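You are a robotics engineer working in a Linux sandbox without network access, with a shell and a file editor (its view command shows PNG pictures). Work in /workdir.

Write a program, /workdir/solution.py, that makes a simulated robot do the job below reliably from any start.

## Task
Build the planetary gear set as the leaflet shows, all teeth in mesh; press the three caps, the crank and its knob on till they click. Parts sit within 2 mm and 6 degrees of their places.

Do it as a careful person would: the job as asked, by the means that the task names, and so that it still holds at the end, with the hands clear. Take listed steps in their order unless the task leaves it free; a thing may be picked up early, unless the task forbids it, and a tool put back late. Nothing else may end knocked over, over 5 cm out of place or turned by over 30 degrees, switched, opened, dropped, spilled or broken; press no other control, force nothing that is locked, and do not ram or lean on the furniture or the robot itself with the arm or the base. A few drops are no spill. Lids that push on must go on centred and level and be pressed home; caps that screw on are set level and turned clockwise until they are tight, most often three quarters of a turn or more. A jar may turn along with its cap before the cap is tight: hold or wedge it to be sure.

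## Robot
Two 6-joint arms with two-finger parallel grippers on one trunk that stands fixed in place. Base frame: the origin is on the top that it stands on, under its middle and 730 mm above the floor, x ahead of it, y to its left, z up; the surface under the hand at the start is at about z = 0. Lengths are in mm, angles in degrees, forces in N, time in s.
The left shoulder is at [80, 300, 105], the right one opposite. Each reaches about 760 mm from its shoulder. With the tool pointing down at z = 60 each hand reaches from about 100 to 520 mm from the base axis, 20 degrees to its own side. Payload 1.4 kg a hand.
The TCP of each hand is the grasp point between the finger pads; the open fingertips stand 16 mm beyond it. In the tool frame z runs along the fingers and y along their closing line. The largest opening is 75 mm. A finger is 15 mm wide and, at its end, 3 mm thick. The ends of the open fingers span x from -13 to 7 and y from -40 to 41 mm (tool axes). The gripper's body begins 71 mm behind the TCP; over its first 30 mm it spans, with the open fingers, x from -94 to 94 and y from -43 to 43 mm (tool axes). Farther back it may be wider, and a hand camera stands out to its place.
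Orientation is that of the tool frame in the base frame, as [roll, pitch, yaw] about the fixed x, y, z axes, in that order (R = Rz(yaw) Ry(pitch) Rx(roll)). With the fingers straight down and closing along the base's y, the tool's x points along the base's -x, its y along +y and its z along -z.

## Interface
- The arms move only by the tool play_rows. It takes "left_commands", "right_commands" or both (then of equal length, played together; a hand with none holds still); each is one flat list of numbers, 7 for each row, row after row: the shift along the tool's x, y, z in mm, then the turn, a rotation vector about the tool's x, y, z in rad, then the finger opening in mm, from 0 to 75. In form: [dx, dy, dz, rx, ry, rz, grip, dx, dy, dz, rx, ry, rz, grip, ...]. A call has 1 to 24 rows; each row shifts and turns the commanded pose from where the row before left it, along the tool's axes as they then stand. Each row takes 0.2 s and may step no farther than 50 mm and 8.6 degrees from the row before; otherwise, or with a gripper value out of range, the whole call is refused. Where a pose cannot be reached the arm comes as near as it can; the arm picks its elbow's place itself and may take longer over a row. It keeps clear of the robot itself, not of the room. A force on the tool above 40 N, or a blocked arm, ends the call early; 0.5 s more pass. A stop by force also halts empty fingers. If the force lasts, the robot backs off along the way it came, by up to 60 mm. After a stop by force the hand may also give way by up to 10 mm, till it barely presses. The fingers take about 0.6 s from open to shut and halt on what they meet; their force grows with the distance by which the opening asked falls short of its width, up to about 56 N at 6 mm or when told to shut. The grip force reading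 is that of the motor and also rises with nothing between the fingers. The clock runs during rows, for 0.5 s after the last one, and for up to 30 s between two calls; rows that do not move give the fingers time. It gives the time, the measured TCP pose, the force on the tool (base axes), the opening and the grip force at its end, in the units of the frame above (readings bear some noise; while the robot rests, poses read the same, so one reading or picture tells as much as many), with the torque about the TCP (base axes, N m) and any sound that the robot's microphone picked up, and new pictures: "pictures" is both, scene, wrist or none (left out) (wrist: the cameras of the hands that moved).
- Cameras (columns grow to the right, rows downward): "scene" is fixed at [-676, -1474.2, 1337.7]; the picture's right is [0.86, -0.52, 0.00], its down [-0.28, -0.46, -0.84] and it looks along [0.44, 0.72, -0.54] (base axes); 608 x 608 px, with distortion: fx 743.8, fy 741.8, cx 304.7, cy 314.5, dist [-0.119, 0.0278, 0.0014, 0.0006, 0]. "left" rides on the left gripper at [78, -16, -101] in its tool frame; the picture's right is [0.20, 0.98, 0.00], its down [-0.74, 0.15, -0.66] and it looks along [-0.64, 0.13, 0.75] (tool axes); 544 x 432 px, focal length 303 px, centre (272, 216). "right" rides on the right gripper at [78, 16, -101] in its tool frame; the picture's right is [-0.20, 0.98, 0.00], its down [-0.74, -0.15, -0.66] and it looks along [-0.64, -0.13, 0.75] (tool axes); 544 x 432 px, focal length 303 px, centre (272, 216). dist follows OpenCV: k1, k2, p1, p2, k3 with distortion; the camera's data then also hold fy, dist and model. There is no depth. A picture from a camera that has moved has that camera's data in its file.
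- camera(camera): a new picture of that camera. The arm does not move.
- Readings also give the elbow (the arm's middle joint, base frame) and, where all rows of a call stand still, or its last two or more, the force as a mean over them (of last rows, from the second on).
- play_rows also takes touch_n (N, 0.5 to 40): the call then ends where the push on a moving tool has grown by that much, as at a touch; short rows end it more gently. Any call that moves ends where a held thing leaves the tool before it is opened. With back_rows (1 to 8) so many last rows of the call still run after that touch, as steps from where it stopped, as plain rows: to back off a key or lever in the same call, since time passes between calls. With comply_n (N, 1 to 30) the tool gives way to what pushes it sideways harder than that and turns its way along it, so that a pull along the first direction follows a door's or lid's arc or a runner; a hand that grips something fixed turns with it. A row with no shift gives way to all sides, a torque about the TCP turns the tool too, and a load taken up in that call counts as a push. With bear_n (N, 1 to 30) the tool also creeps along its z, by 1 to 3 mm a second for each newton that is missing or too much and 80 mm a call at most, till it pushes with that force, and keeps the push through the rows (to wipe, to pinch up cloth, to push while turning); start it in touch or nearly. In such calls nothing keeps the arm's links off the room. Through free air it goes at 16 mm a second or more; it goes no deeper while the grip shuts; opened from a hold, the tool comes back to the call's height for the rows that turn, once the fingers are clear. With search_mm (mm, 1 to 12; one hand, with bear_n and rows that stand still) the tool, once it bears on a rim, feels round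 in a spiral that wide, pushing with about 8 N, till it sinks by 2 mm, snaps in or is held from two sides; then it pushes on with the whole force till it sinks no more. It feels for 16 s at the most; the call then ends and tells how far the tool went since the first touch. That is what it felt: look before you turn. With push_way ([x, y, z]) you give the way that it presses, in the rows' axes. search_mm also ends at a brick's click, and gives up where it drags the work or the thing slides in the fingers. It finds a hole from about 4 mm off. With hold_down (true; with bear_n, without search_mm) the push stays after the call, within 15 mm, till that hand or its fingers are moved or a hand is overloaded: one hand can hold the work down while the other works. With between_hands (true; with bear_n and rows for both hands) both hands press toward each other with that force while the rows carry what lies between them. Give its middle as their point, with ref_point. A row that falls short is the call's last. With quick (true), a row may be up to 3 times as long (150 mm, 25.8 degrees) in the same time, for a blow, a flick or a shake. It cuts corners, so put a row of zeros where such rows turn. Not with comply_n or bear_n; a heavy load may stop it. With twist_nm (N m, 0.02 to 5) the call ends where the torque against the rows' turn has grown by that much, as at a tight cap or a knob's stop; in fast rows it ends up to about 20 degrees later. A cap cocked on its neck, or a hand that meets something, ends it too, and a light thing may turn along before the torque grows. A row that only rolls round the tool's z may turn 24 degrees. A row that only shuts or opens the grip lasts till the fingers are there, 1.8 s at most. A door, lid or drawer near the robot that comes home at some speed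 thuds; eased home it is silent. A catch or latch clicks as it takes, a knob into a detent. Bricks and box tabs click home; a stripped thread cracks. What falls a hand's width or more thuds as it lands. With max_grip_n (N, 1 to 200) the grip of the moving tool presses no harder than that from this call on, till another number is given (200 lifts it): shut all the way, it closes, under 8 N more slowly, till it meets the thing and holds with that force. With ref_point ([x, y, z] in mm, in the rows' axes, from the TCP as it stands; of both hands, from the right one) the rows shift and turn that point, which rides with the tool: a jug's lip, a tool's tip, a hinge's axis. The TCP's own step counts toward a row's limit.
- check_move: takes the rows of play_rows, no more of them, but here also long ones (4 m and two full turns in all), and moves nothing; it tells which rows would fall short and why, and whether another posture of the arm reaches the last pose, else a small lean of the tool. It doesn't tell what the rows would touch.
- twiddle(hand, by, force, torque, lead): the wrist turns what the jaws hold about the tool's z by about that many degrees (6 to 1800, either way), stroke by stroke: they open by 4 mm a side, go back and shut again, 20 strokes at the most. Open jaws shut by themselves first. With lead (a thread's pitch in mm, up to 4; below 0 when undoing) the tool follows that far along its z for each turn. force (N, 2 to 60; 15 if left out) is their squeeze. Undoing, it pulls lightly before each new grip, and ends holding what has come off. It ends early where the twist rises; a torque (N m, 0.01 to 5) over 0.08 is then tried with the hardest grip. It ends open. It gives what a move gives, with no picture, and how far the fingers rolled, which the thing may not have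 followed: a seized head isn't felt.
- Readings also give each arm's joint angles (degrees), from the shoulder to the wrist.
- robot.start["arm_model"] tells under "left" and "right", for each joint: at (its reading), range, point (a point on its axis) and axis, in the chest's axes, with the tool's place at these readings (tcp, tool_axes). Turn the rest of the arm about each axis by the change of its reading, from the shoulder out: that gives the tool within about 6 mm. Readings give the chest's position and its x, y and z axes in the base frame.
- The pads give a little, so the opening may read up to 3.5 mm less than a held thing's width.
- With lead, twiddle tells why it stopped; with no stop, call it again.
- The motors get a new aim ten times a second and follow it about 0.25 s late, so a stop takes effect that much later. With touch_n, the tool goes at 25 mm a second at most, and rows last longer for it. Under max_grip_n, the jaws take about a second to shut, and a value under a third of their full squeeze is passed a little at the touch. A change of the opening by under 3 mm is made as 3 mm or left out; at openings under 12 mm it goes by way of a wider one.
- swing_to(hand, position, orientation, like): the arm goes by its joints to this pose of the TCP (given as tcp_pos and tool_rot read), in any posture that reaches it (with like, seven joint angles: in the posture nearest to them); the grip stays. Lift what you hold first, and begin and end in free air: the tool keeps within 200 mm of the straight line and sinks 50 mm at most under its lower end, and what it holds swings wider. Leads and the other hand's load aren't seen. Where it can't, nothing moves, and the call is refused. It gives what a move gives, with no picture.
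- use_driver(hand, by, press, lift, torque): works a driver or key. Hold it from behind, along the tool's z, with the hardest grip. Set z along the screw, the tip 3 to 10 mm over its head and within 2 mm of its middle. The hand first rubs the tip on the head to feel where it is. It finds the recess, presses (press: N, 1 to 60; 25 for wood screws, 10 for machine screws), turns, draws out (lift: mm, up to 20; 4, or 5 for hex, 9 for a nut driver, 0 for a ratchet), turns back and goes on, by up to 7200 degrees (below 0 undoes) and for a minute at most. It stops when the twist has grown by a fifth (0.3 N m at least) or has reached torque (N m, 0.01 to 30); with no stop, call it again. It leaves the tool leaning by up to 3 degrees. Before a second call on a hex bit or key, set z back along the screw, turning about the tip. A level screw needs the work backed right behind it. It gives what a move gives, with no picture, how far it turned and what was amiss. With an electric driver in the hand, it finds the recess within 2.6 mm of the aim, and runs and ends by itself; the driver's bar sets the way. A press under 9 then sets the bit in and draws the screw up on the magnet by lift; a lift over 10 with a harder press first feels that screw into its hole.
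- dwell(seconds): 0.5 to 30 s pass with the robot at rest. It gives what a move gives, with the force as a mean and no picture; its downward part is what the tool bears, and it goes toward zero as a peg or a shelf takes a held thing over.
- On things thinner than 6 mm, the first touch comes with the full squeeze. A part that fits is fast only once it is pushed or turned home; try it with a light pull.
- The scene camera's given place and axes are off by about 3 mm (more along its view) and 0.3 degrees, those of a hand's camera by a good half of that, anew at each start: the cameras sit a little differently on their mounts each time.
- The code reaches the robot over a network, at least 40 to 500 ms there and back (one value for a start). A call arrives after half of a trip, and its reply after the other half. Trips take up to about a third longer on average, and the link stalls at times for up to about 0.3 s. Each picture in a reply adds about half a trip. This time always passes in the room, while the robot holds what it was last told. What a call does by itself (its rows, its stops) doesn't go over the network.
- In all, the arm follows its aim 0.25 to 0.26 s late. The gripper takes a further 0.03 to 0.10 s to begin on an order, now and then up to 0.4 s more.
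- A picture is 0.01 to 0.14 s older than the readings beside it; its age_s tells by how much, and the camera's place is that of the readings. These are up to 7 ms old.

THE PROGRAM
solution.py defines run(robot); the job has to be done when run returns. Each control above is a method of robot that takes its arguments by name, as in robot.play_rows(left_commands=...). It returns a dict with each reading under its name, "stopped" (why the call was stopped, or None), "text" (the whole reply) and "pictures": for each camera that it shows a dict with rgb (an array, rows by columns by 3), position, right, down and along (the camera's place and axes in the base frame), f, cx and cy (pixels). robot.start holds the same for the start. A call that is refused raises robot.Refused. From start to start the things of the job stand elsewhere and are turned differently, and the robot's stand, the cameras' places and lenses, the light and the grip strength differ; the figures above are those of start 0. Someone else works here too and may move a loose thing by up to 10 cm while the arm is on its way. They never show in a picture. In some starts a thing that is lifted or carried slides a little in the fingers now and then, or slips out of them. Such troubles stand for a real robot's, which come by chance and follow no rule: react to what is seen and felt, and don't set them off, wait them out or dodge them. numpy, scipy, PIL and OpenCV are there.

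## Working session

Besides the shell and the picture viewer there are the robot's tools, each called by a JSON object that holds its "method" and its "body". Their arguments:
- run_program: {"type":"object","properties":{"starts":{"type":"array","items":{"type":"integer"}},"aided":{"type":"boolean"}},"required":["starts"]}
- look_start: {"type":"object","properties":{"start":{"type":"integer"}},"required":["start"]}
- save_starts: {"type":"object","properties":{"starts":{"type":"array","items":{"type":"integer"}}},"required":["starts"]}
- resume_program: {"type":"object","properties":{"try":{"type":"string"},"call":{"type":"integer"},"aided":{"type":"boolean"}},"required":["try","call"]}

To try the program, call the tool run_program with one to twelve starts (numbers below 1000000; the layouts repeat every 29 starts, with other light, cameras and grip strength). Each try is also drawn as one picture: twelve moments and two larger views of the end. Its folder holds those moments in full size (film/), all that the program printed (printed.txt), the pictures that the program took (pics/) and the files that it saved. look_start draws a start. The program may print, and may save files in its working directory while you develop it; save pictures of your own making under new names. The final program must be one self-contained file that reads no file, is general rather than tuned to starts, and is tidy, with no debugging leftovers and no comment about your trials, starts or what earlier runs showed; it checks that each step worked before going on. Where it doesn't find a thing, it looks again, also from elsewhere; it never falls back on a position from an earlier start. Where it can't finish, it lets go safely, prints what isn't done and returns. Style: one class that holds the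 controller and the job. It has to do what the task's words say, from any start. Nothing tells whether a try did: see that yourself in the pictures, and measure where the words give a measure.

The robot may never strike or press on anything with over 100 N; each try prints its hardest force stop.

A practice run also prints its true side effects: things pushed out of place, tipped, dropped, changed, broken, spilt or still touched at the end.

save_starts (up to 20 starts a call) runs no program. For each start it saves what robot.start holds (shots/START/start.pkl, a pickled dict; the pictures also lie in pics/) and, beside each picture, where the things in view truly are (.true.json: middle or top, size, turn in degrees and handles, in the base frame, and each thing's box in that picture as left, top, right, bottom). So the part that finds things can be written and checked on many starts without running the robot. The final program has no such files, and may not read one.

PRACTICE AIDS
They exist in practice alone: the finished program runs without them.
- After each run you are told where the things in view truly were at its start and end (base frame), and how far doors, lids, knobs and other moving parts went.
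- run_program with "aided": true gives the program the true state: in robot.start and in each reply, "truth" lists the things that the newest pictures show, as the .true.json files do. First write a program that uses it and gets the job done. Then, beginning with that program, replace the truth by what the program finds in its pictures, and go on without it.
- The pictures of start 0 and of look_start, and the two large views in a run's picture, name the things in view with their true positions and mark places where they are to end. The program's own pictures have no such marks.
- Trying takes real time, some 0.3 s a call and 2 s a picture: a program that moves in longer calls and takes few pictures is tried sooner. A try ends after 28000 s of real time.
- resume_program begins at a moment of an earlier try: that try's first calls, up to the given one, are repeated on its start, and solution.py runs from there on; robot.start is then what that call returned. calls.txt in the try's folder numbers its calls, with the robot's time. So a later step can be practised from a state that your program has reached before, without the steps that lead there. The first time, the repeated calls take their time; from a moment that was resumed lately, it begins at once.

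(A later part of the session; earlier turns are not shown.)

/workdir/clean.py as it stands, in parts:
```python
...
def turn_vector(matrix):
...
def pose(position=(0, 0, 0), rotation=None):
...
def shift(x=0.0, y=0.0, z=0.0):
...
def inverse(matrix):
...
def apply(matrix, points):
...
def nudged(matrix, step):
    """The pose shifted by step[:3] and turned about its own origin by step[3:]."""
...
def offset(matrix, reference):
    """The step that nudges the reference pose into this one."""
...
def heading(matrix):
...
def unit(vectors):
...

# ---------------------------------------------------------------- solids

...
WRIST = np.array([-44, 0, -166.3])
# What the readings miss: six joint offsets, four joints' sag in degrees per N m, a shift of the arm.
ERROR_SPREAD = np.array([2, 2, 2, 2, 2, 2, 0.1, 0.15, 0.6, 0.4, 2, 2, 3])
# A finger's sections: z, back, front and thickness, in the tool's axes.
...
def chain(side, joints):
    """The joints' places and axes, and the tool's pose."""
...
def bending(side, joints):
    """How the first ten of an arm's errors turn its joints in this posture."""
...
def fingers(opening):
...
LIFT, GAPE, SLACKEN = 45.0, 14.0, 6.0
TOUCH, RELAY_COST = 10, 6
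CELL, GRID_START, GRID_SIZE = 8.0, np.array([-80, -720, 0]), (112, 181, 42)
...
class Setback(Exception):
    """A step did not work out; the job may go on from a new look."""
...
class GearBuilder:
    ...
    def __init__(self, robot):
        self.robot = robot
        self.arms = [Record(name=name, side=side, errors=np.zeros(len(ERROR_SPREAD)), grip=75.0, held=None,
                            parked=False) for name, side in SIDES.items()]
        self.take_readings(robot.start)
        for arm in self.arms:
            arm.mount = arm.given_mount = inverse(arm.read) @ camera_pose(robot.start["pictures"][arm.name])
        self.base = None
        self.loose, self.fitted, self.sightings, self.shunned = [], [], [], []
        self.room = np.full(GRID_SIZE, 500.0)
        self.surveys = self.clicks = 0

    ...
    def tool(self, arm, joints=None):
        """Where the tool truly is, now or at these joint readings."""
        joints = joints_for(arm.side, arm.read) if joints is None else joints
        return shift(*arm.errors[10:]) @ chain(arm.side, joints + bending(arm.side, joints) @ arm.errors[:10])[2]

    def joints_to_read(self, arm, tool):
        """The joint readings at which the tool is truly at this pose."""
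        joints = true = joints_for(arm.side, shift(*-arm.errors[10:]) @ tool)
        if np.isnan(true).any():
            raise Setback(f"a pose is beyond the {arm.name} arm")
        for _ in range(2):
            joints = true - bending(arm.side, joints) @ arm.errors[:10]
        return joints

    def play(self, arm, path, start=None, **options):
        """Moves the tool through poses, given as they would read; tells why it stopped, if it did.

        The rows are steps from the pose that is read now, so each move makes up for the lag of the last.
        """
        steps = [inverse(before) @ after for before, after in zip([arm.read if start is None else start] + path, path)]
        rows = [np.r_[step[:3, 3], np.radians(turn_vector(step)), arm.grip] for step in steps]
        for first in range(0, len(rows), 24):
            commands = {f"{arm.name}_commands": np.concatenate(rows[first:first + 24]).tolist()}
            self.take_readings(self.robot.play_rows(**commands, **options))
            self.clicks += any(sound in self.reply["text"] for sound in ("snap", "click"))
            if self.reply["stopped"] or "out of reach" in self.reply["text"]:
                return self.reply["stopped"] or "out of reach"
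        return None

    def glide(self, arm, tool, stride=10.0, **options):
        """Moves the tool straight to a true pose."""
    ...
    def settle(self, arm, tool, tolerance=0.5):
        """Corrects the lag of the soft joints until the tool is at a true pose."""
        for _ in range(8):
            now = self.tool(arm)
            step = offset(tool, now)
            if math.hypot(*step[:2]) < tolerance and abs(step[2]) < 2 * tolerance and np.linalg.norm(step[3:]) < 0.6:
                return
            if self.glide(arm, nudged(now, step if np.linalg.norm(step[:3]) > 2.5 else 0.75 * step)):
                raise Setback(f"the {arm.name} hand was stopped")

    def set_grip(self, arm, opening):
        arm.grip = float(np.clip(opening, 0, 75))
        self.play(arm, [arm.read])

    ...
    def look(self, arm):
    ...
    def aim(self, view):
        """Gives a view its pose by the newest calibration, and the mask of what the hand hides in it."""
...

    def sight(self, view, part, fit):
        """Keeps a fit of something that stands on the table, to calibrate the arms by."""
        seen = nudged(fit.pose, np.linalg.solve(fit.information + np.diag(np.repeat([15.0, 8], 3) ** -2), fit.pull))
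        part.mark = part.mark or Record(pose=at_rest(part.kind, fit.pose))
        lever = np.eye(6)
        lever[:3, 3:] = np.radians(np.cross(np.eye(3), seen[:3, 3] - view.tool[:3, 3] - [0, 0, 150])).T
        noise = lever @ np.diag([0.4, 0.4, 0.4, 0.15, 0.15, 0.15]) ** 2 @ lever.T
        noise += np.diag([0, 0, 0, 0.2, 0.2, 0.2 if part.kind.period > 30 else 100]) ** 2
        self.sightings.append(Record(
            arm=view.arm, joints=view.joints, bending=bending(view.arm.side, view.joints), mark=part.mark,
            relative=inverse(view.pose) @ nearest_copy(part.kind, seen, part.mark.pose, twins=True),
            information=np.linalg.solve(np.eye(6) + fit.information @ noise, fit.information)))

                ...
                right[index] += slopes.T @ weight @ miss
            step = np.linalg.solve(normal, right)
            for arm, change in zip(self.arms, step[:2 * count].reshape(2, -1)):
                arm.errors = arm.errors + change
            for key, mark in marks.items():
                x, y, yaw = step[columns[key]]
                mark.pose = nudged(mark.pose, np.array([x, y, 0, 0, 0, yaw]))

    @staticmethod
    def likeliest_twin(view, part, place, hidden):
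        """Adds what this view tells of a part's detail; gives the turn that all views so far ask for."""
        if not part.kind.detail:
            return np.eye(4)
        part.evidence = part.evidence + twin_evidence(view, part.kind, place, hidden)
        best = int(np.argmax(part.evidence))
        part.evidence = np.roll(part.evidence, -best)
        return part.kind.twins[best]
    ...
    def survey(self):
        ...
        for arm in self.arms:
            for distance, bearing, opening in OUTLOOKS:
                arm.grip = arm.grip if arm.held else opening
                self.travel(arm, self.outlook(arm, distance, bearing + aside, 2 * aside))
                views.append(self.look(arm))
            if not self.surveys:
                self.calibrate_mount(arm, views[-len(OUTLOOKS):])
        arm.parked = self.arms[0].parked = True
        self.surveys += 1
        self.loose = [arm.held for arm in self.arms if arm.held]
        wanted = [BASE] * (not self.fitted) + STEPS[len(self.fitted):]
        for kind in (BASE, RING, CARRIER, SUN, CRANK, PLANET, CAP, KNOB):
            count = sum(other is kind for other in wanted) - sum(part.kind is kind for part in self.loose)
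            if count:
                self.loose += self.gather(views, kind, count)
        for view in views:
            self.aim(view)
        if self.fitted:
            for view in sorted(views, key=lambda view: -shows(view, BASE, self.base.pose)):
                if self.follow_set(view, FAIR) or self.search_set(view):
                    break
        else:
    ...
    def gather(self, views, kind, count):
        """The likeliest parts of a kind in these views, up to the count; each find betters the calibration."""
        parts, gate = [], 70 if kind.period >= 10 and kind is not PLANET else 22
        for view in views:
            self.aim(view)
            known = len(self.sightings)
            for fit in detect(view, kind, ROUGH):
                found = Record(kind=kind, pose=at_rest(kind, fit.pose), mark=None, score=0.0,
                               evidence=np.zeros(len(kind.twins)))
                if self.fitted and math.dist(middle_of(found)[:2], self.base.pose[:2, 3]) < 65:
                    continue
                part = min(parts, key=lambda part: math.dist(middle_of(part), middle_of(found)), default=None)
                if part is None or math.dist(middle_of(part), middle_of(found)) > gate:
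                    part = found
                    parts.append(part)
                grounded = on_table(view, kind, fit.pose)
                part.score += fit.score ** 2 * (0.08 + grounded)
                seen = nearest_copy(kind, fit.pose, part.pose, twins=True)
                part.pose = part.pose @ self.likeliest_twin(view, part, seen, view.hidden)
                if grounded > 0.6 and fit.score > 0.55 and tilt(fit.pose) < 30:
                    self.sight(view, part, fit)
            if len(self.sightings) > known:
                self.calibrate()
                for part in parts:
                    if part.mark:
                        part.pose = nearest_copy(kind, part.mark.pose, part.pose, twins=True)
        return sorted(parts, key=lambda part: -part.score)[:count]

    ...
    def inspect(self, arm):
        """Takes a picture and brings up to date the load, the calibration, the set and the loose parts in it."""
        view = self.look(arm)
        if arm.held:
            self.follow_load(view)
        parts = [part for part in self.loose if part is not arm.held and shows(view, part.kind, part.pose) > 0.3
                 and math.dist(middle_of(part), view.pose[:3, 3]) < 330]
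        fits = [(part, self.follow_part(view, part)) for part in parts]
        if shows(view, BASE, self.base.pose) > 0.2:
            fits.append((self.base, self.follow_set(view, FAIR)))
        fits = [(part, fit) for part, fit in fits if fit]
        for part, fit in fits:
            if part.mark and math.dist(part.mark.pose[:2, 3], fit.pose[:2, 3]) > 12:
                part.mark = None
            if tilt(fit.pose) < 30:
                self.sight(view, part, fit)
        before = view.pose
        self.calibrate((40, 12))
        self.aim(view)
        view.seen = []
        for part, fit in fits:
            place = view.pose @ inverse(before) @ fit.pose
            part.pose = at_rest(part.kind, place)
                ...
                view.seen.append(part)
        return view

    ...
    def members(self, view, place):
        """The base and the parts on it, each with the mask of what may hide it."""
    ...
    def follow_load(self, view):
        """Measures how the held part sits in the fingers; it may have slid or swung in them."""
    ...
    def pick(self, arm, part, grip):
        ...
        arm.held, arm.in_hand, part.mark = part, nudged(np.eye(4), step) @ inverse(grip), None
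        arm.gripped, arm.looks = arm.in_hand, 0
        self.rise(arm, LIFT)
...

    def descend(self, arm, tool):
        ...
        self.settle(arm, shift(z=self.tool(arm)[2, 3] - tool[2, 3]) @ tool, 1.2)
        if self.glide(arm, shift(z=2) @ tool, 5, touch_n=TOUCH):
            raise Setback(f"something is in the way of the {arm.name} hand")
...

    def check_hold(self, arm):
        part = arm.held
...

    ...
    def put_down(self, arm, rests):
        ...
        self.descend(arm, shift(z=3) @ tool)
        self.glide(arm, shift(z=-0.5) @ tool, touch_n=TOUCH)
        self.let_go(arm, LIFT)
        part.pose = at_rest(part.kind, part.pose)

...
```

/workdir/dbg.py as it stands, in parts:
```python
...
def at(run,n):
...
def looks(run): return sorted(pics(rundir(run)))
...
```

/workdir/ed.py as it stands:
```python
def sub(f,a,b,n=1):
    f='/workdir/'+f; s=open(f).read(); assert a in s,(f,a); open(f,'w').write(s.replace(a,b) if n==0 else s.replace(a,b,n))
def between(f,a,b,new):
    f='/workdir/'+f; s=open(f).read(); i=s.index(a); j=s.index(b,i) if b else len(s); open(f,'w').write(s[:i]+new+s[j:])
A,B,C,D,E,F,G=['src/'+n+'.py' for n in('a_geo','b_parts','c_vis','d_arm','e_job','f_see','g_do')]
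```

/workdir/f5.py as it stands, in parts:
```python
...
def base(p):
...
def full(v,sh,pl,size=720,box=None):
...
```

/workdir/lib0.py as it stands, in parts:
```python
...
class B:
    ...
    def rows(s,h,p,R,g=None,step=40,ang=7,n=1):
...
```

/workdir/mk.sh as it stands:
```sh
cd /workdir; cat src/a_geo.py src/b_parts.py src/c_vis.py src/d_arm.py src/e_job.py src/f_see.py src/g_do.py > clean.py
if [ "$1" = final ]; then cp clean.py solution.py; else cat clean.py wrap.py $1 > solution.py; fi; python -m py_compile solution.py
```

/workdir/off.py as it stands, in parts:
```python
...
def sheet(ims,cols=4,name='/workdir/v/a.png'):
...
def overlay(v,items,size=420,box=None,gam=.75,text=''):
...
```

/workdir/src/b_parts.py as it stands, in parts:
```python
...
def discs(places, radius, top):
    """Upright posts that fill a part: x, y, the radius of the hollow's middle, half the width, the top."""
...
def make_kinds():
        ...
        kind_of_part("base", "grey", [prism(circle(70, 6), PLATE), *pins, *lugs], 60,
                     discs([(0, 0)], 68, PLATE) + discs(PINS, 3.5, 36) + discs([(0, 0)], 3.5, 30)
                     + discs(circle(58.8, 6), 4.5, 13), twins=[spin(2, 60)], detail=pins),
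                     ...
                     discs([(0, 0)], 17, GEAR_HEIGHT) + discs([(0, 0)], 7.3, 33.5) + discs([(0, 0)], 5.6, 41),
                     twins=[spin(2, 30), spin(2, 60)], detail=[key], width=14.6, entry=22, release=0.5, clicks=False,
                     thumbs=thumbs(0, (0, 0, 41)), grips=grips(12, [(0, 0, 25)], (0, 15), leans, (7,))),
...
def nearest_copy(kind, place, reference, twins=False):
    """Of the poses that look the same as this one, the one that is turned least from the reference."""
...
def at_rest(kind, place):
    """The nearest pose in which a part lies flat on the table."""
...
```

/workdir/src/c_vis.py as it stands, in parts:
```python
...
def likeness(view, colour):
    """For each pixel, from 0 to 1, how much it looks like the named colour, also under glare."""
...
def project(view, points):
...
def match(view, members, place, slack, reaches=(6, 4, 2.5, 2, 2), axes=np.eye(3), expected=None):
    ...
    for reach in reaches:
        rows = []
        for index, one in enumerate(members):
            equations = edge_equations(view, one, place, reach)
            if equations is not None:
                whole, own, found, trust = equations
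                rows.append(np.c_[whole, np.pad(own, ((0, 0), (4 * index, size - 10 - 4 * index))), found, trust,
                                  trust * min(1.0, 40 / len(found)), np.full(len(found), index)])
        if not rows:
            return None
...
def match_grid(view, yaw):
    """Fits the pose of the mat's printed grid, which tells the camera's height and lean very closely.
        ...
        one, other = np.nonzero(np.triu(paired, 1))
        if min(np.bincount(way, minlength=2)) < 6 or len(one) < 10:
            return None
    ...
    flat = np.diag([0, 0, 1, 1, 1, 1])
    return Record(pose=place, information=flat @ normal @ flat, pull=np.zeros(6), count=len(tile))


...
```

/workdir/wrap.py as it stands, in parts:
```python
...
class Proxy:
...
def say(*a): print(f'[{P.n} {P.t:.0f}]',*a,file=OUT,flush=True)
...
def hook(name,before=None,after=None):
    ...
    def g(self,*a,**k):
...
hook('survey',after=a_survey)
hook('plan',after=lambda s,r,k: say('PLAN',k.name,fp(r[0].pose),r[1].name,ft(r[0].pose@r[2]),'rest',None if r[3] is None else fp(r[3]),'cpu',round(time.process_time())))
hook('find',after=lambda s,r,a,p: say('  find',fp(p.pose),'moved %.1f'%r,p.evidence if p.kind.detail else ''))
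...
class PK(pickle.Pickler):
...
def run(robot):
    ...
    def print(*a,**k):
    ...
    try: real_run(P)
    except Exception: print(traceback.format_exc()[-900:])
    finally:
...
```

```bash
cd /workdir; cat > e1.py <<'E'
exec(open('ed.py').read())
sub(D,'''# What the readings miss: six joint offsets, four joints' sag in degrees per N m, a shift of the arm.
ERROR_SPREAD = np.array([2, 2, 2, 2, 2, 2, 0.1, 0.15, 0.6, 0.4, 2, 2, 3])''','''# What the readings miss: six joint offsets, four joints' sag in degrees per N m, the shift and lean of the stand.
ERROR_SPREAD = np.array([1, 1, 1, 3, 3, 3, 0.1, 0.15, 0.6, 0.5, 1.5, 1.5, 1.5, 0.3, 1])''')
sub(E,'''errors=np.zeros(len(ERROR_SPREAD)), grip=75.0, held=None,
                            parked=False)''','''errors=np.zeros(len(ERROR_SPREAD)), stand=np.eye(4), grip=75.0,
                            held=None, parked=False)''')
sub(E,'''        self.base = None
''','''        self.base, self.mat = None, Record(pose=np.eye(4))
''')
sub(E,'return shift(*arm.errors[10:]) @ chain','return arm.stand @ chain')
sub(E,'shift(*-arm.errors[10:]) @ tool','inverse(arm.stand) @ tool',0)
between(F,'    def sight(self','    @staticmethod','''    def sight(self, view, mark, seen, information):
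        """Keeps a sighting of a mark, something that lies flat on the table, to calibrate the arms by."""
        lever = np.eye(6)
        lever[:3, 3:] = np.radians(np.cross(np.eye(3), seen[:3, 3] - view.tool[:3, 3] - [0, 0, 150])).T
        noise = lever @ np.diag([0.35, 0.35, 0.25, 0.1, 0.1, 0.12]) ** 2 @ lever.T
        self.sightings.append(Record(
            arm=view.arm, joints=view.joints, bending=bending(view.arm.side, view.joints), mark=mark,
            relative=inverse(view.pose) @ seen, information=blurred(information, noise)))

    def sight_mat(self, view):
        fit = match_grid(view, heading(self.mat.pose))
        if fit:
            self.sight(view, self.mat, fit.pose, fit.information)
        return fit

    def sight_part(self, view, part, fit):
        seen = nudged(fit.pose, np.linalg.solve(fit.information + np.diag(np.repeat([15.0, 8], 3) ** -2), fit.pull))
        part.mark = part.mark or Record(pose=at_rest(part.kind, fit.pose))
        sight = np.r_[unit(seen[:3, 3] - view.pose[:3, 3]), 0, 0, 0]
        noise = np.diag([0, 0, 0, 0.4, 0.4, 0.2 if part.kind.period > 30 else 100]) ** 2 + 2 * np.outer(sight, sight)
        self.sight(view, part.mark, nearest_copy(part.kind, seen, part.mark.pose, twins=True),
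                   blurred(fit.information, noise))

    def calibrate(self, softnesses=(400, 40, 12)):
        """Solves for the arms' errors and the marks' places that explain all sightings best."""
        marks = {id(sighting.mark): sighting.mark for sighting in self.sightings}
        count = len(ERROR_SPREAD)
        columns = {key: 2 * count + 3 * index + np.arange(3) for index, key in enumerate(marks)}
        for softness in softnesses:
            stiffness = np.r_[np.tile(ERROR_SPREAD ** -2.0, 2), np.full(3 * len(marks), 1e-3)]
            normal = np.diag(stiffness)
            right = -stiffness * np.r_[self.arms[0].errors, self.arms[1].errors, np.zeros(3 * len(marks))]
            for sighting in self.sightings:
                arm = sighting.arm
                places, axes, tool = chain(arm.side, sighting.joints + sighting.bending @ arm.errors[:10])
                seen = tool @ arm.mount @ sighting.relative
                places, axes = np.vstack([places, np.zeros((2, 3))]), np.vstack([axes, np.eye(2, 3)])
                twists = np.c_[np.radians(np.cross(axes, seen[:3, 3] - places)), axes].T
                slopes = np.c_[twists[:, :6] @ sighting.bending, np.eye(6, 3), twists[:, 6:], -np.eye(6)[:, [0, 1, 5]]]
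                miss = offset(sighting.mark.pose, arm.stand @ seen)
                weight = sighting.information / (1 + miss @ sighting.information @ miss / softness)
                index = np.r_[count * (arm is self.arms[1]) + np.arange(count), columns[id(sighting.mark)]]
                normal[np.ix_(index, index)] += slopes.T @ weight @ slopes
                right[index] += slopes.T @ weight @ miss
            step = np.linalg.solve(normal, right)
            for arm, change in zip(self.arms, step[:2 * count].reshape(2, -1)):
                arm.errors = arm.errors + change
                arm.stand = nudged(np.eye(4), np.r_[arm.errors[10:], 0])
            for key, mark in marks.items():
                x, y, yaw = step[columns[key]]
                mark.pose = nudged(mark.pose, np.array([x, y, 0, 0, 0, yaw]))

''')
sub(A,'''# ---------------------------------------------------------------- solids''','''def blurred(information, noise):
    """What is left of an information matrix when noise of this covariance is added."""
    return np.linalg.solve(np.eye(len(noise)) + information @ noise, information)


# ---------------------------------------------------------------- solids''')
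sub(F,'self.sight(view, part, fit)','self.sight_part(view, part, fit)',0)
sub(F,'''        self.surveys += 1
''','''        self.surveys += 1
        for view in sorted(views, key=lambda view: -likeness(view, "mat").mean()):
            self.aim(view)
            if self.sight_mat(view):
                self.calibrate()
''')
sub(F,'''        view = self.look(arm)
        if arm.held:
            self.follow_load(view)
''','''        view = self.look(arm)
        if arm.held:
            self.follow_load(view)
        self.sight_mat(view)
''')
sub(C,'''        if min(np.bincount(way, minlength=2)) < 6 or len(one) < 10:''','''        if min(np.bincount(way, minlength=2)) < 12 or len(one) < 20:''')
sub(C,''', pull=np.zeros(6), count=len(tile))''',''')''')
# rows
between(E,'''        steps = [inverse(before)''','''        for first in range''','''        rows = []
        for before, after in zip([arm.read if start is None else start] + path, path):
            step = offset(after, before)
            count = math.ceil(max(np.linalg.norm(step[:3]) / 40, np.linalg.norm(step[3:]) / 8, 1))
            for k in range(count):
                row = inverse(nudged(before, step * k / count)) @ nudged(before, step * (k + 1) / count)
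                rows.append(np.r_[row[:3, 3], np.radians(turn_vector(row)), arm.grip])
''')
between(E,'''        for _ in range(8):
            now = self.tool(arm)''','''    def set_grip''','''        pushed = 0.0
        for _ in range(14):
            now = self.tool(arm)
            step = offset(tool, now)
            if math.hypot(*step[:2]) < tolerance and abs(step[2]) < 2 * tolerance and np.linalg.norm(step[3:]) < 0.6:
                return
            step = step * (1 if np.linalg.norm(step[:3]) > 3 else 0.55)
            stopped = self.glide(arm, nudged(now, step))
            pushed = pushed + step[:3] - offset(self.tool(arm), now)[:3]
            if stopped or np.linalg.norm(pushed) > 12:
                self.glide(arm, shift(*-pushed * (not stopped)) @ shift(z=5) @ self.tool(arm))
                raise Setback(f"something is in the way of the {arm.name} hand")

''')
between(G,'''        if self.glide(arm, shift(z=2) @ tool, 5''','''    def check_hold''','''        while self.tool(arm)[2, 3] - tool[2, 3] > 18:
            self.settle(arm, shift(z=self.tool(arm)[2, 3] - tool[2, 3] - 14) @ tool, 2)
        self.settle(arm, tool, 0.8)

''')
sub(G,'''        self.glide(arm, shift(z=-0.5) @ tool, touch_n=TOUCH)
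''','''        self.glide(arm, shift(z=-0.5) @ tool)
''')
sub(E,'TOUCH, RELAY_COST = 10, 6','RELAY_COST = 6')
sub(B,'discs([(0, 0)], 3.5, 30)','discs([(0, 0)], 3.5, 28)')
sub(B,'entry=22,','entry=20,')
sub(G,'arm.gripped, arm.looks = arm.in_hand, 0','arm.gripped = arm.in_hand')
sub('wrap.py',"print(traceback.format_exc()[-900:])","print('CRASH',traceback.format_exc()[-90:]); builtins.print(traceback.format_exc(),file=OUT)")
sub('wrap.py',"hook('plan',","hook('sight_mat',after=lambda s,r,v: s.surveys and s.base and say('  mat',r and np.r_[r.pose[2,3],turn_vector(r.pose@inverse(s.mat.pose))]))\nhook('plan',")
E
python e1.py; sh mk.sh
```

```text
(no output)
```

{"method": "run_program", "body": {"starts": [3,5,6,7]}}

```text
start 3: the program ran to its end; ended at 1321 s after 862 calls; force stops 0; side effects: none; picture: runs/019_start3/film.png
truly, at the start (base frame, mm): gear base middle [401.0, 70.0, 18.0], turned -81.0 degrees; ring gear middle [433.0, 229.0, 6.0], turned -87.0 degrees; planet gear middle [333.0, -41.0, 6.0], turned -138.0 degrees; planet gear middle [398.0, -196.0, 6.0], turned 162.0 degrees; planet gear middle [335.0, -111.0, 6.0], turned -157.0 degrees; sun gear middle [185.0, -93.0, 21.0], turned 114.0 degrees; planet carrier middle [418.0, -69.0, 4.0], turned 126.0 degrees; pin cap middle [295.0, -214.0, 6.0], turned -144.0 degrees; pin cap middle [476.0, -154.0, 6.0], turned -86.0 degrees; pin cap middle [390.0, -142.0, 6.0], turned 164.0 degrees; crank arm middle [258.0, -121.0, 9.0], turned 113.0 degrees; crank knob middle [277.0, 123.0, 7.0], turned 152.0 degrees; vise head middle [390.0, -305.0, 23.0], turned -98.0 degrees; square stem middle [485.0, -330.0, 60.0], turned -90.0 degrees; brass sleeve middle [400.0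, -375.0, 18.0], turned -82.0 degrees; rotary crank middle [317.0, -319.0, 12.0], turned -80.0 degrees
truly, at the end (base frame, mm): gear base middle [400.0, 71.0, 18.0], turned -82.0 degrees; ring gear middle [400.0, 71.0, 15.0], turned -133.0 degrees; planet gear middle [389.0, 43.0, 15.0], turned 79.0 degrees; planet gear middle [430.0, 75.0, 15.0], turned 139.0 degrees; planet gear middle [381.0, 94.0, 15.0], turned -41.0 degrees; sun gear middle [400.0, 70.0, 30.0], turned -46.0 degrees; planet carrier middle [398.0, 65.0, 25.0], turned 158.0 degrees; pin cap middle [430.0, 75.0, 36.0], turned 131.0 degrees; pin cap middle [382.0, 94.0, 36.0], turned -44.0 degrees; pin cap middle [389.0, 43.0, 36.0], turned -81.0 degrees; crank arm middle [404.0, 95.0, 32.0], turned 39.0 degrees; crank knob middle [277.0, 123.0, 7.0], turned 152.0 degrees; knurled nut middle [320.0, -400.0, 7.0], turned 90.0 degrees; jaw shaft middle [305.0, -530.0, 24.0], turned 90.0 degrees; rotary crank middle [317.0, -319.0, 12.0], turned -80.0 degrees; brass sleeve middle [400.0, -375.0, 18.0], turned -82.0 degrees
Setback: the pin cap does not show in the fingers
Setback: the pin cap does not show in the fingers
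Setback: the pin cap does not show in the fingers
Setback: the pin cap does not show in the fingers
Setback: the pin cap does not show in the fingers
Setback: the pin cap does not show in the fingers
Setback: the pin cap does not show in the fingers
Setback: the crank is not in its place
Setback: the crank is no longer there
Setback: the crank is no longer there
Setback: the crank is no longer there
Setback: the crank is no longer there
Setback: no hand can take the crank to its place
Setback: the crank is no longer there
Setback: the crank is no longer there

start 5: the program ran to its end; ended at 1477 s after 874 calls; force stops 0; side effects: none; picture: runs/019_start5/film.png
truly, at the start (base frame, mm): gear base middle [418.0, -31.0, 18.0], turned -88.0 degrees; ring gear middle [394.0, 264.0, 6.0], turned 102.0 degrees; planet gear middle [235.0, -182.0, 6.0], turned -57.0 degrees; planet gear middle [294.0, -58.0, 6.0], turned 73.0 degrees; planet gear middle [432.0, -145.0, 6.0], turned 83.0 degrees; sun gear middle [219.0, -28.0, 21.0], turned 64.0 degrees; planet carrier middle [266.0, 203.0, 4.0], turned -172.0 degrees; pin cap middle [252.0, 116.0, 6.0], turned -22.0 degrees; pin cap middle [290.0, 30.0, 6.0], turned 121.0 degrees; pin cap middle [494.0, 110.0, 6.0], turned -37.0 degrees; crank arm middle [152.0, -23.0, 9.0], turned 80.0 degrees; crank knob middle [324.0, -253.0, 7.0], turned 119.0 degrees; vise head middle [390.0, -355.0, 23.0], turned -98.0 degrees; rotary crank middle [317.0, -369.0, 12.0], turned -80.0 degrees; brass sleeve middle [400.0, -425.0, 18.0], turned -82.0 degrees; knurled nut middle [320.0, -450.0, 7.0], turned 90.0 degrees
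truly, at the end (base frame, mm): gear base middle [418.0, -30.0, 18.0], turned -89.0 degrees; ring gear middle [419.0, -30.0, 15.0], turned -119.0 degrees; planet gear middle [448.0, -30.0, 15.0], turned -74.0 degrees; planet gear middle [403.0, -4.0, 15.0], turned 165.0 degrees; planet gear middle [404.0, -56.0, 15.0], turned 106.0 degrees; sun gear middle [418.0, -31.0, 30.0], turned -29.0 degrees; planet carrier middle [426.0, -30.0, 25.0], turned -89.0 degrees; pin cap middle [448.0, -30.0, 36.0], turned 114.0 degrees; pin cap middle [403.0, -4.0, 36.0], turned -32.0 degrees; pin cap middle [404.0, -56.0, 36.0], turned 5.0 degrees; crank arm middle [394.0, -24.0, 35.0], turned -155.0 degrees; crank knob middle [324.0, -253.0, 7.0], turned 119.0 degrees; rotary crank middle [317.0, -369.0, 12.0], turned -80.0 degrees; knurled nut middle [320.0, -450.0, 7.0], turned 90.0 degrees; vise head middle [390.0, -355.0, 23.0], turned -98.0 degrees; brass sleeve middle [400.0, -425.0, 18.0], turned -82.0 degrees
Setback: a pose is beyond the right arm
Setback: something is in the way of the right hand
Setback: something is in the way of the right hand
Setback: a pose is beyond the right arm
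Setback: something is in the way of the right hand
Setback: the pin cap is no longer there
Setback: the pin cap is no longer there
Setback: the pin cap does not show in the fingers
Setback: the pin cap does not show in the fingers
Setback: the pin cap does not show in the fingers
Setback: the crank did not go on
Setback: the crank did not go on
Setback: the crank did not go on
Setback: the crank is not in its place
Setback: the crank is no longer there
Setback: the crank is no longer there
Setback: the crank is no longer there
Setback: the crank is no longer there

start 6: the program ran to its end; ended at 1139 s after 735 calls; force stops 0; side effects: none; picture: runs/019_start6/film.png
truly, at the start (base frame, mm): gear base middle [371.0, -63.0, 18.0], turned -113.0 degrees; ring gear middle [402.0, 214.0, 6.0], turned -128.0 degrees; planet gear middle [120.0, -80.0, 6.0], turned 90.0 degrees; planet gear middle [236.0, 4.0, 6.0], turned -141.0 degrees; planet gear middle [175.0, -166.0, 6.0], turned -62.0 degrees; sun gear middle [419.0, -212.0, 21.0], turned 151.0 degrees; planet carrier middle [153.0, 47.0, 4.0], turned 93.0 degrees; pin cap middle [271.0, 142.0, 6.0], turned 180.0 degrees; pin cap middle [352.0, -227.0, 6.0], turned -158.0 degrees; pin cap middle [397.0, 73.0, 6.0], turned -18.0 degrees; crank arm middle [387.0, -320.0, 9.0], turned -106.0 degrees; crank knob middle [251.0, -57.0, 7.0], turned 134.0 degrees; square stem middle [435.0, -380.0, 60.0], turned -90.0 degrees; vise head middle [340.0, -355.0, 23.0], turned -98.0 degrees; brass sleeve middle [350.0, -425.0, 18.0], turned -82.0 degrees; rotary crank middle [267.0, -369.0, 12.0], turned -80.0 degrees
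truly, at the end (base frame, mm): gear base middle [401.0, -31.0, 18.0], turned -114.0 degrees; ring gear middle [401.0, -31.0, 15.0], turned -44.0 degrees; planet gear middle [377.0, -49.0, 15.0], turned 81.0 degrees; planet gear middle [398.0, -1.0, 15.0], turned -68.0 degrees; planet gear middle [429.0, -43.0, 15.0], turned -100.0 degrees; sun gear middle [401.0, -31.0, 30.0], turned 5.0 degrees; planet carrier middle [401.0, -24.0, 25.0], turned 6.0 degrees; pin cap middle [377.0, -49.0, 36.0], turned 155.0 degrees; pin cap middle [398.0, -1.0, 36.0], turned 131.0 degrees; pin cap middle [429.0, -43.0, 36.0], turned -4.0 degrees; crank arm middle [419.0, -29.0, 52.0], turned 6.0 degrees; crank knob middle [251.0, -57.0, 7.0], turned 134.0 degrees; knurled nut middle [270.0, -450.0, 7.0], turned 90.0 degrees; rotary crank middle [267.0, -369.0, 12.0], turned -80.0 degrees; brass sleeve middle [350.0, -425.0, 18.0], turned -82.0 degrees; vise head middle [340.0, -355.0, 23.0], turned -98.0 degrees
Setback: the crank knob is no longer there
Setback: something is in the way of the right hand
Setback: the crank knob is no longer there
Setback: no hand can take the crank knob to its place
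Setback: something is in the way of the right hand
Setback: the crank knob is no longer there
Setback: something is in the way of the right hand
Setback: the crank knob is no longer there
Setback: something is in the way of the left hand

start 7: the program ran to its end; ended at 1165 s after 849 calls; force stops 0; side effects: none; picture: runs/019_start7/film.png
truly, at the start (base frame, mm): gear base middle [421.0, 206.0, 18.0], turned 1.0 degrees; ring gear middle [140.0, 46.0, 6.0], turned 82.0 degrees; planet gear middle [381.0, -53.0, 6.0], turned -88.0 degrees; planet gear middle [315.0, -227.0, 6.0], turned -170.0 degrees; planet gear middle [501.0, -264.0, 6.0], turned 4.0 degrees; sun gear middle [281.0, -31.0, 21.0], turned 178.0 degrees; planet carrier middle [239.0, 266.0, 4.0], turned 114.0 degrees; pin cap middle [424.0, -76.0, 6.0], turned -95.0 degrees; pin cap middle [359.0, -253.0, 6.0], turned 12.0 degrees; crank arm middle [222.0, -269.0, 9.0], turned -153.0 degrees; crank knob middle [239.0, -136.0, 7.0], turned 89.0 degrees; square stem middle [435.0, -380.0, 60.0], turned -90.0 degrees; vise head middle [340.0, -355.0, 23.0], turned -98.0 degrees; brass sleeve middle [350.0, -425.0, 18.0], turned -82.0 degrees; rotary crank middle [267.0, -369.0, 12.0], turned -80.0 degrees; knurled nut middle [270.0, -450.0, 7.0], turned 90.0 degrees
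truly, at the end (base frame, mm): gear base middle [418.0, 207.0, 18.0], turned -2.0 degrees; ring gear middle [418.0, 207.0, 15.0], turned -165.0 degrees; planet gear middle [419.0, 237.0, 15.0], turned 61.0 degrees; planet gear middle [392.0, 192.0, 15.0], turned 62.0 degrees; planet carrier middle [412.0, 204.0, 25.0], turned 119.0 degrees; pin cap middle [419.0, 237.0, 36.0], turned -81.0 degrees; pin cap middle [444.0, 191.0, 36.0], turned -93.0 degrees; pin cap middle [392.0, 193.0, 36.0], turned -8.0 degrees; crank arm middle [413.0, 190.0, 52.0], turned -108.0 degrees; crank knob middle [265.0, 0.0, 8.0], turned 150.0 degrees; knurled nut middle [270.0, -450.0, 7.0], turned 90.0 degrees; rotary crank middle [267.0, -369.0, 12.0], turned -80.0 degrees; brass sleeve middle [350.0, -425.0, 18.0], turned -82.0 degrees; vise head middle [340.0, -355.0, 23.0], turned -98.0 degrees; jaw shaft middle [255.0, -580.0, 24.0], turned 90.0 degrees; square stem middle [435.0, -380.0, 60.0], turned -90.0 degrees
Setback: the planet gear did not go on
Setback: the pin cap does not show in the fingers
Setback: the crank knob is no longer there
Setback: something is in the way of the left hand
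Setback: the crank knob is no longer there
Setback: the crank knob is no longer there
```

```bash
cd /workdir && cat > sm.sh <<'E'
# sm.sh RUN.START [from] [to] [all]
d=$(ls -d /workdir/runs/$(printf %03d ${1%.*})_start${1#*.}); awk -v a=${2:-0} -v b=${3:-99999} '{n=substr($1,2)+0} n>=a && n<=b' $d/dev.txt | { if [ -n "$4" ]; then grep -E "$4"; else grep -v -E "\]   (load|set|find|mat) |\]     [a-z]"; fi; } | sed 's/stopped in row.*/STOP/; s/planet //; s/ gear//; s/ t0.0)/)/g; s/,0.0 h/ h/; s/ rest None//; s/ cpu.*//' | cut -c1-${W:-170}
E
sh sm.sh 19.3 0 520; sh sm.sh 19.3 0 480 "mat " | awk '{$1="";$2="";$3="";print}' | sed -n '1~5p' | tr '\n' ' '
```

```text
[28 46] SURVEY 1 sightings 75
[28 46] PLAN ring (431.4,227.1 h2.5) left (480,235,18 yaw-82 pitch-0)
[61 96]   lined (0.0,0.0,8.0 h-50.0) (438,42,35 yaw-125 pitch0) [-0.19  0.02  7.61  0.07  0.09  0.04]
[64 99]   lowered 0.8 [ 0.16  0.47  0.76 -0.04 -0.07  0.14]
[67 102] SEAT ring 1.1 False
[67 102] PLAN (329.5,-44.1 h11.6) left (329,-45,20 yaw27 pitch-0)
[99 146]   lined (-15.0,-26.0,8.0 h-136.8) (387,44,60 yaw-112 pitch0) [ 0.3   0.08 30.75 -0.1  -0.01  0.02]
[104 151]   lowered 5.3 [0.21 0.57 5.33 0.12 0.02 0.12]
[107 154] SEAT 0.2 False
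[107 154] PLAN (331.2,-112.7 h22.7) left (331,-113,20 yaw-172 pitch-5)
[149 199]   lined (-15.0,26.0,8.0 h132.9) (378,95,59 yaw-52 pitch-4) [-0.7   0.27 30.86 -0.   -0.04 -0.04]
[156 206]   lowered 5.7 [-0.54  0.52  6.74  0.16  0.22  0.17]
[159 209] SEAT -0.3 False
[159 209] PLAN (394.2,-197.5 h11.5) right (390,-200,18 yaw26 pitch20)
[186 252] PLAN (240.4,0.3 h11.9) left (239,-1,19 yaw27 pitch5)
[191 271] PLAN (282.7,-61.6 h10.9) left (281,-63,19 yaw26 pitch5)
[233 313]   lined (30.0,0.0,8.0 h-18.4) (425,76,58 yaw6 pitch6) [ 0.41 -0.28 30.13 -0.12  0.04  0.11]
[237 318]   lowered 8.2 [-0.39  0.23  8.24 -0.01 -0.03 -0.48]
[240 320] SEAT 0.2 False
[240 320] PLAN sun (181.3,-94.8 h24.1) left (179,-96,32 yaw24 pitch-0)
[280 369]   lined (0.0,0.0,8.0 h-146.1) (397,73,62 yaw-137 pitch-1) [-0.23 -0.1  22.03  0.12  0.29 -0.1 ]
[285 375]   lowered 0.3 [ 0.36  0.21  0.93 -0.09 -0.05  0.09]
[289 379] SEAT sun -0.4 False
[289 379] PLAN carrier (419.8,-65.9 h96.2) right (394,-85,17 yaw36 pitch10)
[328 431]   lined (0.0,0.0,20.0 h120.0) (384,42,61 yaw69 pitch10) [-0.1  -0.12 24.13 -0.13 -0.17  0.06]
[332 436]   lowered 0.9 [ 0.57 -0.46  0.85  0.05 -0.03 -0.01]
[335 439] SEAT carrier 0.4 False
[335 439] PLAN pin cap (385.8,-144.7 h42.9) right (385,-145,18 yaw43 pitch-5)
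[359] >> Setback: the pin cap does not show in the fingers
[366] >> Setback: the pin cap does not show in the fingers
[373] >> Setback: the pin cap does not show in the fingers
[379] >> Setback: the pin cap does not show in the fingers
[385] >> Setback: the pin cap does not show in the fingers
[392] >> Setback: the pin cap does not show in the fingers
[400 508]   lined (-15.0,-26.0,29.7 h150.0) (386,44,56 yaw159 pitch-5) [-0.18  0.19  8.77 -0.17  0.01 -0.07]
[402 510]   lowered 0.3 [ 0.41 -0.42  0.29  0.1   0.11 -0.15]
[403 513]       [] 10 z 47.1 F [0.2, 1.2, 16.0] o 12.5  heard: snap
[404 515]   press 16 F [0.82, 1.19, 15.71] peak [-2.7 -0.3 -4.9] after [-0.5 -0.1 -1.4 -0.1  0.2  0.2] SNAP
[407 517] SEAT pin cap -0.7 True
[407 517] PLAN pin cap (470.5,-156.4 h2.8) right (470,-154,18 yaw108 pitch-20)
[441 554]   lined (-15.0,26.0,29.7 h45.0) (372,97,57 yaw161 pitch-32) [ 0.22  0.1   9.4   0.03 -0.1  -0.08]
[443 556]   lowered 0.2 [ 0.47 -0.16  0.2   0.11 -0.13  0.18]
[445 560]   press 16 F [0.04, 0.75, 16.11] peak [-3.6  1.1 -7.6] after [-1.1  1.  -0.1 -0.  -0.1  0.2] 
[447 565]   press 20 F [-0.34, -0.96, 19.94] peak [-2.9 -0.3 -8.8] after [ 1.1 -0.7  0.5  0.2  0.2 -0.1] 
[449 571]   press 24 F [-0.1, -0.59, 23.74] peak [ -5.   -0.8 -12.2] after [-0.6  0.3 -0.9 -0.2 -0.3  0. ] 
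[451 576]   press 28 F [0.2, -0.62, 26.87] peak [ -6.   -1.  -16.7] after [ 1.2 -1.2  1.   0.   0.2 -0.1] 
[452 579]       [] 14 z 54.4 F [-0.2, -3.4, 2.3] o 12.9 STOP
[452 579]   press 32 F None peak [0. 0. 0.] after [ 0.5 -1.  -0.4 -0.2 -0.8 -0.3] 
[456 583] SEAT pin cap -1.5 False
[456 583] PRESS_ON pin cap -1.471295198167472
[478 606]       [] 13 z 63.8 F [-0.6, -3.9, 1.7] o 0.0 STOP
[478 606]   press 30 F None peak [0. 0. 0.] after [ 0.  -1.3 -1.2 -0.1 -0.8 -0.2] SNAP
[482 610] SEAT pin cap -0.2 True
[482 610] PLAN pin cap (293.1,-215.7 h17.9) right (295,-215,18 yaw18 pitch-20)
[507] >> Setback: the pin cap does not show in the fingers
   [ 0. 0.23 -0.05 0.08]    [ 0.26 0.07 -0.21 -0.06]    None    [ 0.17 0.05 -0.24 -0.08]    [0.26 0.03 0.17 0.02]    None    None    None    [-0.24 0.09 -0.12 -0.1 ]    [ 0.47 -0.06 0.05 -0.15]    [ 0.36 -0.11 0.17 0. ]    [-0.29 -0.29 -0.16 -0.02]    [ 0.11 -0.09 -0.03 -0.07]    [ 0.06 -0.04 0.12 -0.06]    [-0.06 -0.02 0.03 -0.17] 
```

```bash
cd /workdir && W=150 sh sm.sh 19.3 535 640 "." | grep -v "mat " ; for s in 5 6 7; do echo == $s; n=$(grep -m1 "PLAN crank" runs/019_start$s/dev.txt | cut -d' ' -f1 | tr -d '['); sh sm.sh 19.$s $n $((n+135)); done
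```

```text
[535 686]   find (259.9,-139.1 h112.5) moved 1.0 
[540 690]   find (261.4,-139.3 h112.7) moved 1.5 
[545 694]   find (261.7,-138.6 h112.9) moved 0.8 
[549 699]   load [ 0.47  0.19  0.32 -0.15  0.62  0.52] 0.97/72  
[552 706]   load [ 0.3  -0.16 -0.24  0.22  0.35  0.  ] 0.87/65  
[552 706]   set (396.7,68.4,0.5 h8.1 t0.2) 0.99/118 0.88/330 0.81/22 0.72/60 0.60/58 0.84/21 0.79/49 0.00/0 0.78/28 1.00/20 [-50.9, -137.3, 131.7, -19
[558 711]   load [ 0.    0.17  0.01  0.12 -0.12 -0.07] 0.91/68  
[558 711]   set (396.8,68.4,0.3 h8.3 t0.2) 0.98/120 0.87/316 0.92/24 0.74/61 0.52/44 0.95/19 0.79/42 0.00/0 0.92/33 1.00/23 [-51.1, -138.7, 131.6, -19
[567 719]   load [-0.03 -0.05  0.08 -0.14 -0.47  0.17] 0.86/65  
[567 719]   set (396.6,68.4,0.4 h8.3 t0.1) 0.98/120 0.90/333 0.86/19 0.72/60 0.57/51 0.82/18 0.79/45 0.00/0 0.86/31 1.00/23 [-51.1, -138.7, 131.7, -19
[574 726]   lined (0.0,0.0,41.5 h35.1) (399,70,70 yaw-136 pitch10) [ 0.22 -0.11 10.53  0.23  0.22  0.29]
[576 728]   wiggle 1.2 5 [-2.5  1.4  4.7] 67.0
[587 741]   lowered 1.1 [-3.15  2.02  7.25  0.27  0.98  0.08]
[589 746]   press 16 F [-1.55, 0.8, 17.36] peak [-0.3 -0.7 -2.4] after [ 0.  -1.2  0.3 -0.   0.1 -0. ] 
[591 751]   press 20 F [-0.45, 0.21, 22.39] peak [-0.6  1.1 -3.9] after [ 0.1  0.7 -0.2  0.1 -0.1 -0.1] 
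[593 756]   press 24 F [-0.6, 0.39, 25.36] peak [-1.8  0.2 -5. ] after [-0.3 -0.1 -0.2 -0.   0.1  0.1] 
[595 762]   press 28 F [-1.17, 0.6, 27.64] peak [-2.   0.5 -9.1] after [ 0.3  0.2  0.3 -0.1 -0.2  0. ] 
[597 768]   press 32 F [-0.26, 0.34, 32.32] peak [ -2.4   0.2 -10.1] after [ 0.5  0.7 -0.4 -0.   0.1  0.2] 
[601 771]   set (395.2,68.5,0.2 h8.1 t0.1) 0.99/113 0.86/331 0.81/25 0.69/59 0.43/31 0.00/0 0.71/36 1.00/9 0.92/33 1.00/23 0.05/5 [-51.1, -139.0, 131.
[601 771] SEAT crank None False
[601] >> Setback: the crank is not in its place
[631 826] SURVEY 2 sightings 315
[631 826]     base (397.6,69.5 h8.2) 5.8 [ 2.27 -2.27]
[631 826]     crank (585.0,-174.9 h146.0) 0.19 
[631 826]     crank knob (272.2,122.8,20.0 h-28.7 t180.0) 1.6 [ 0.02 -0.02]
[631 826]     left [ 0.19  0.46 -0.04  0.12  0.17 -1.97  0.04  0.01  0.63  1.3  -0.44 -1.88 -1.96 -0.02 -1.04] [-0.58  1.51  3.06  0.07  0.08 -0.01]
[631 826]     right [-0.64 -0.25  0.03  0.81 -0.61 -3.87  0.04  0.06  0.57  1.03  0.44  1.88 -3.43 -0.18 -0.52] [-0.58  1.06  0.2  -0.07  0.17  0.02]
[631 826] PLAN crank (585.0,-174.9 h146.0) right (584,-174,18 yaw136 pitch-15) rest (255.0,-10.1,0.0 h146.0)
[634] >> Setback: the crank is no longer there
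== 5
[570 908] SEAT pin cap -0.8 True
[570 908] PLAN crank (133.0,-44.0 h79.7) right (133,-45,18 yaw70 pitch-0)
[586 941] PLAN crank (131.8,-43.2 h99.8) right (132,-45,18 yaw90 pitch-0)
[625 989]   lined (0.0,0.0,41.5 h150.6) (405,-38,70 yaw147 pitch0) [ 0.02 -0.21 10.33 -0.    0.02 -0.09]
[627 992]   wiggle 1.2 5 [2.  2.3 5.5] 73.7
[629 998]   wiggle 2.4 10 [-0.3  0.5  4.9] 73.4
[632 1005]   lowered 5.5 [-2.69 -0.81  7.17 -0.25  1.47  0.03]
[633] >> Setback: the crank did not go on
[643 1017]   lined (0.0,0.0,41.5 h150.6) (405,-36,70 yaw147 pitch0) [ 0.19  0.13 10.15  0.07 -0.23 -0.11]
[645 1020]   wiggle 1.2 5 [-4.4 -3.1  1.3] 73.5
[647 1026]   wiggle 2.4 10 [-2.  -0.4  5.4] 73.5
[650 1033]   lowered 5.5 [-3.37  0.26 14.47  0.39  0.83  0.31]
[652] >> Setback: the crank did not go on
[663 1047]   lined (0.0,0.0,41.5 h150.8) (405,-37,69 yaw147 pitch0) [ 0.09  0.35  9.71  0.22 -0.08  0.08]
[665 1050]   wiggle 1.2 5 [-1.2 -0.8  1.1] 74.1
[667 1056]   wiggle 2.4 10 [4.8 2.7 5.3] 73.9
[670 1063]   lowered 5.8 [-2.47 -1.21 10.46 -0.54  1.35 -0.08]
[671] >> Setback: the crank did not go on
== 6
[436 569] SEAT pin cap -0.6 True
[436 569] PLAN crank (391.4,-300.0 h-105.8) right (392,-297,18 yaw-106 pitch10)
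[475 612]   lined (0.0,0.0,41.5 h-88.5) (370,-66,67 yaw8 pitch11) [-0.35 -0.35  8.9  -0.11  0.03  0.15]
[478 616]   wiggle 1.2 5 [-0.1 -0.8  3.1] 62.1
[481 622]   wiggle 2.4 10 [0.3 0.6 6.8] 61.6
[486 631]   lowered 2.0 [-0.46 -0.83  7.08 -0.34  0.18  0.02]
[488 635]   press 16 F [0.02, -0.39, 15.8] peak [-0.9  0.4 -6.1] after [ 0.5  0.  -4.  -0.3  0.9 -0.1] 
[490 640]   press 20 F [-0.84, -0.41, 19.75] peak [-0.9  0.1 -2.7] after [ 0.1 -0.2  0.   0.2  0.   0.1] 
[491 644]       [] 12 z 58.1 F [-0.2, -0.3, 22.1] o 18.9  heard: snap
[492 646]   press 24 F [-0.55, -0.22, 22.72] peak [-1.6  0.2 -4.4] after [-0.7  1.3 -0.5 -0.2 -0.1  0.1] SNAP
[495 648] SEAT crank 0.5 True
[495 648] PLAN crank knob (244.9,-47.3,7.5 h-45.1 t90.0) right (258,-60,16 yaw135 pitch30)
[513] >> Setback: the crank knob is no longer there
[544 730] SURVEY 2 sightings 269
[544 730] PLAN crank knob (245.4,-49.4,7.5 h-46.8 t90.0) right (258,-63,16 yaw133 pitch30)
[550] >> Setback: something is in the way of the right hand
[550 755] PLAN crank knob (244.3,-47.0,7.5 h-47.0 t90.0) right (257,-61,16 yaw133 pitch30)
[562] >> Setback: the crank knob is no longer there
== 7
[621 763] SEAT pin cap -0.2 True
[621 763] PLAN crank (253.1,-264.0 h-153.8) right (253,-264,18 yaw16 pitch-5) rest (272.0,16.2,0.0 h-63.8)
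[652 807] PLAN crank (272.8,16.9 h-64.1) left (272,18,18 yaw-64 pitch-0)
[682 850]   lined (0.0,0.0,41.5 h164.2) (436,207,69 yaw-109 pitch1) [ 0.03  0.12 10.61  0.01  0.22 -0.01]
[686 855]   wiggle 1.2 5 [ 2.3 -0.5  5.5] 58.5
[688 860]   wiggle 2.4 10 [-2.3  0.9  3.7] 58.4
[693 868]   lowered 2.0 [-1.58 -1.8   3.73 -0.08  0.92 -0.27]
[695 872]   press 16 F [-1.32, 0.36, 15.2] peak [ 0.5  0.  -1.8] after [ 1.1  0.1 -0.7 -0.1  0.3 -0.2] 
[696 875]       [] 11 z 57.4 F [-0.8, 0.2, 20.4] o 18.7  heard: snap
[697 877]   press 20 F [-1.18, 0.64, 19.75] peak [-0.8 -0.7 -2. ] after [-0.1  0.9 -1.2  0.   0.1  0.2] SNAP
[700 879] SEAT crank 0.3 True
[700 879] PLAN crank knob (253.1,-127.5,7.5 h-90.5 t90.0) right (253,-141,18 yaw89 pitch-0) rest (288.6,-5.1,7.5 h149.5 t90.0)
[729 924] PLAN crank knob (270.4,5.1,7.5 h-31.4 t90.0) left (280,-0,18 yaw-31 pitch-0) rest (274.8,-8.5,7.5 h58.6 t90.0)
```

```bash
cd /workdir && cat >> dbg.py <<'E'
def show(run,n,size=390,half=55,inspect=True,gam=.75):
    global OUT
    n=max(k for k in looks(run) if k<=n); g,arm=at(run,n); OUT=open('/dev/null','w')
    try: v=g.inspect(arm) if inspect else g.look(arm)
    except Setback as e: g,arm=at(run,n); OUT=open('/dev/null','w'); v=g.look(arm)
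    items=[(fingers(v.opening),v.tool,v.hand*0)]
    if arm.held: items.append((arm.held.kind.shape,v.tool@arm.in_hand,v.hand))
    else: items+=[(p.kind.shape,p.pose,v.hidden) for p in g.loose if math.dist(p.pose[:3,3],v.tool[:3,3])<90]
    if g.base and math.dist(g.base.pose[:2,3],v.tool[:2,3])<90:
        M=g.members(v,g.base.pose); items+=[(m.kind.shape,g.base.pose@m.seat,m.hidden) for m in M if m.kind not in() or 1]
    c=project(v,apply(v.tool,[0,0,14])); return overlay(v,items,size,np.r_[c-half,c+half],gam,f'{run} {n}')
E
sed -i 's/ if m.kind not in() or 1//' dbg.py; cat > sh.py <<'E'
"sh.py cols half RUN.START n n ..."
from dbg import *
ims=[]
for a in sys.argv[3:]:
    if '.' in a: run=a
    else: ims.append(show(run,int(a),1560//int(sys.argv[1]),int(sys.argv[2])))
sheet(ims,int(sys.argv[1]))
E
python sh.py 4 60 19.5 584 600 610 620 19.3 549 567 19.6 470 19.7 680
```

```text
(no output)
```

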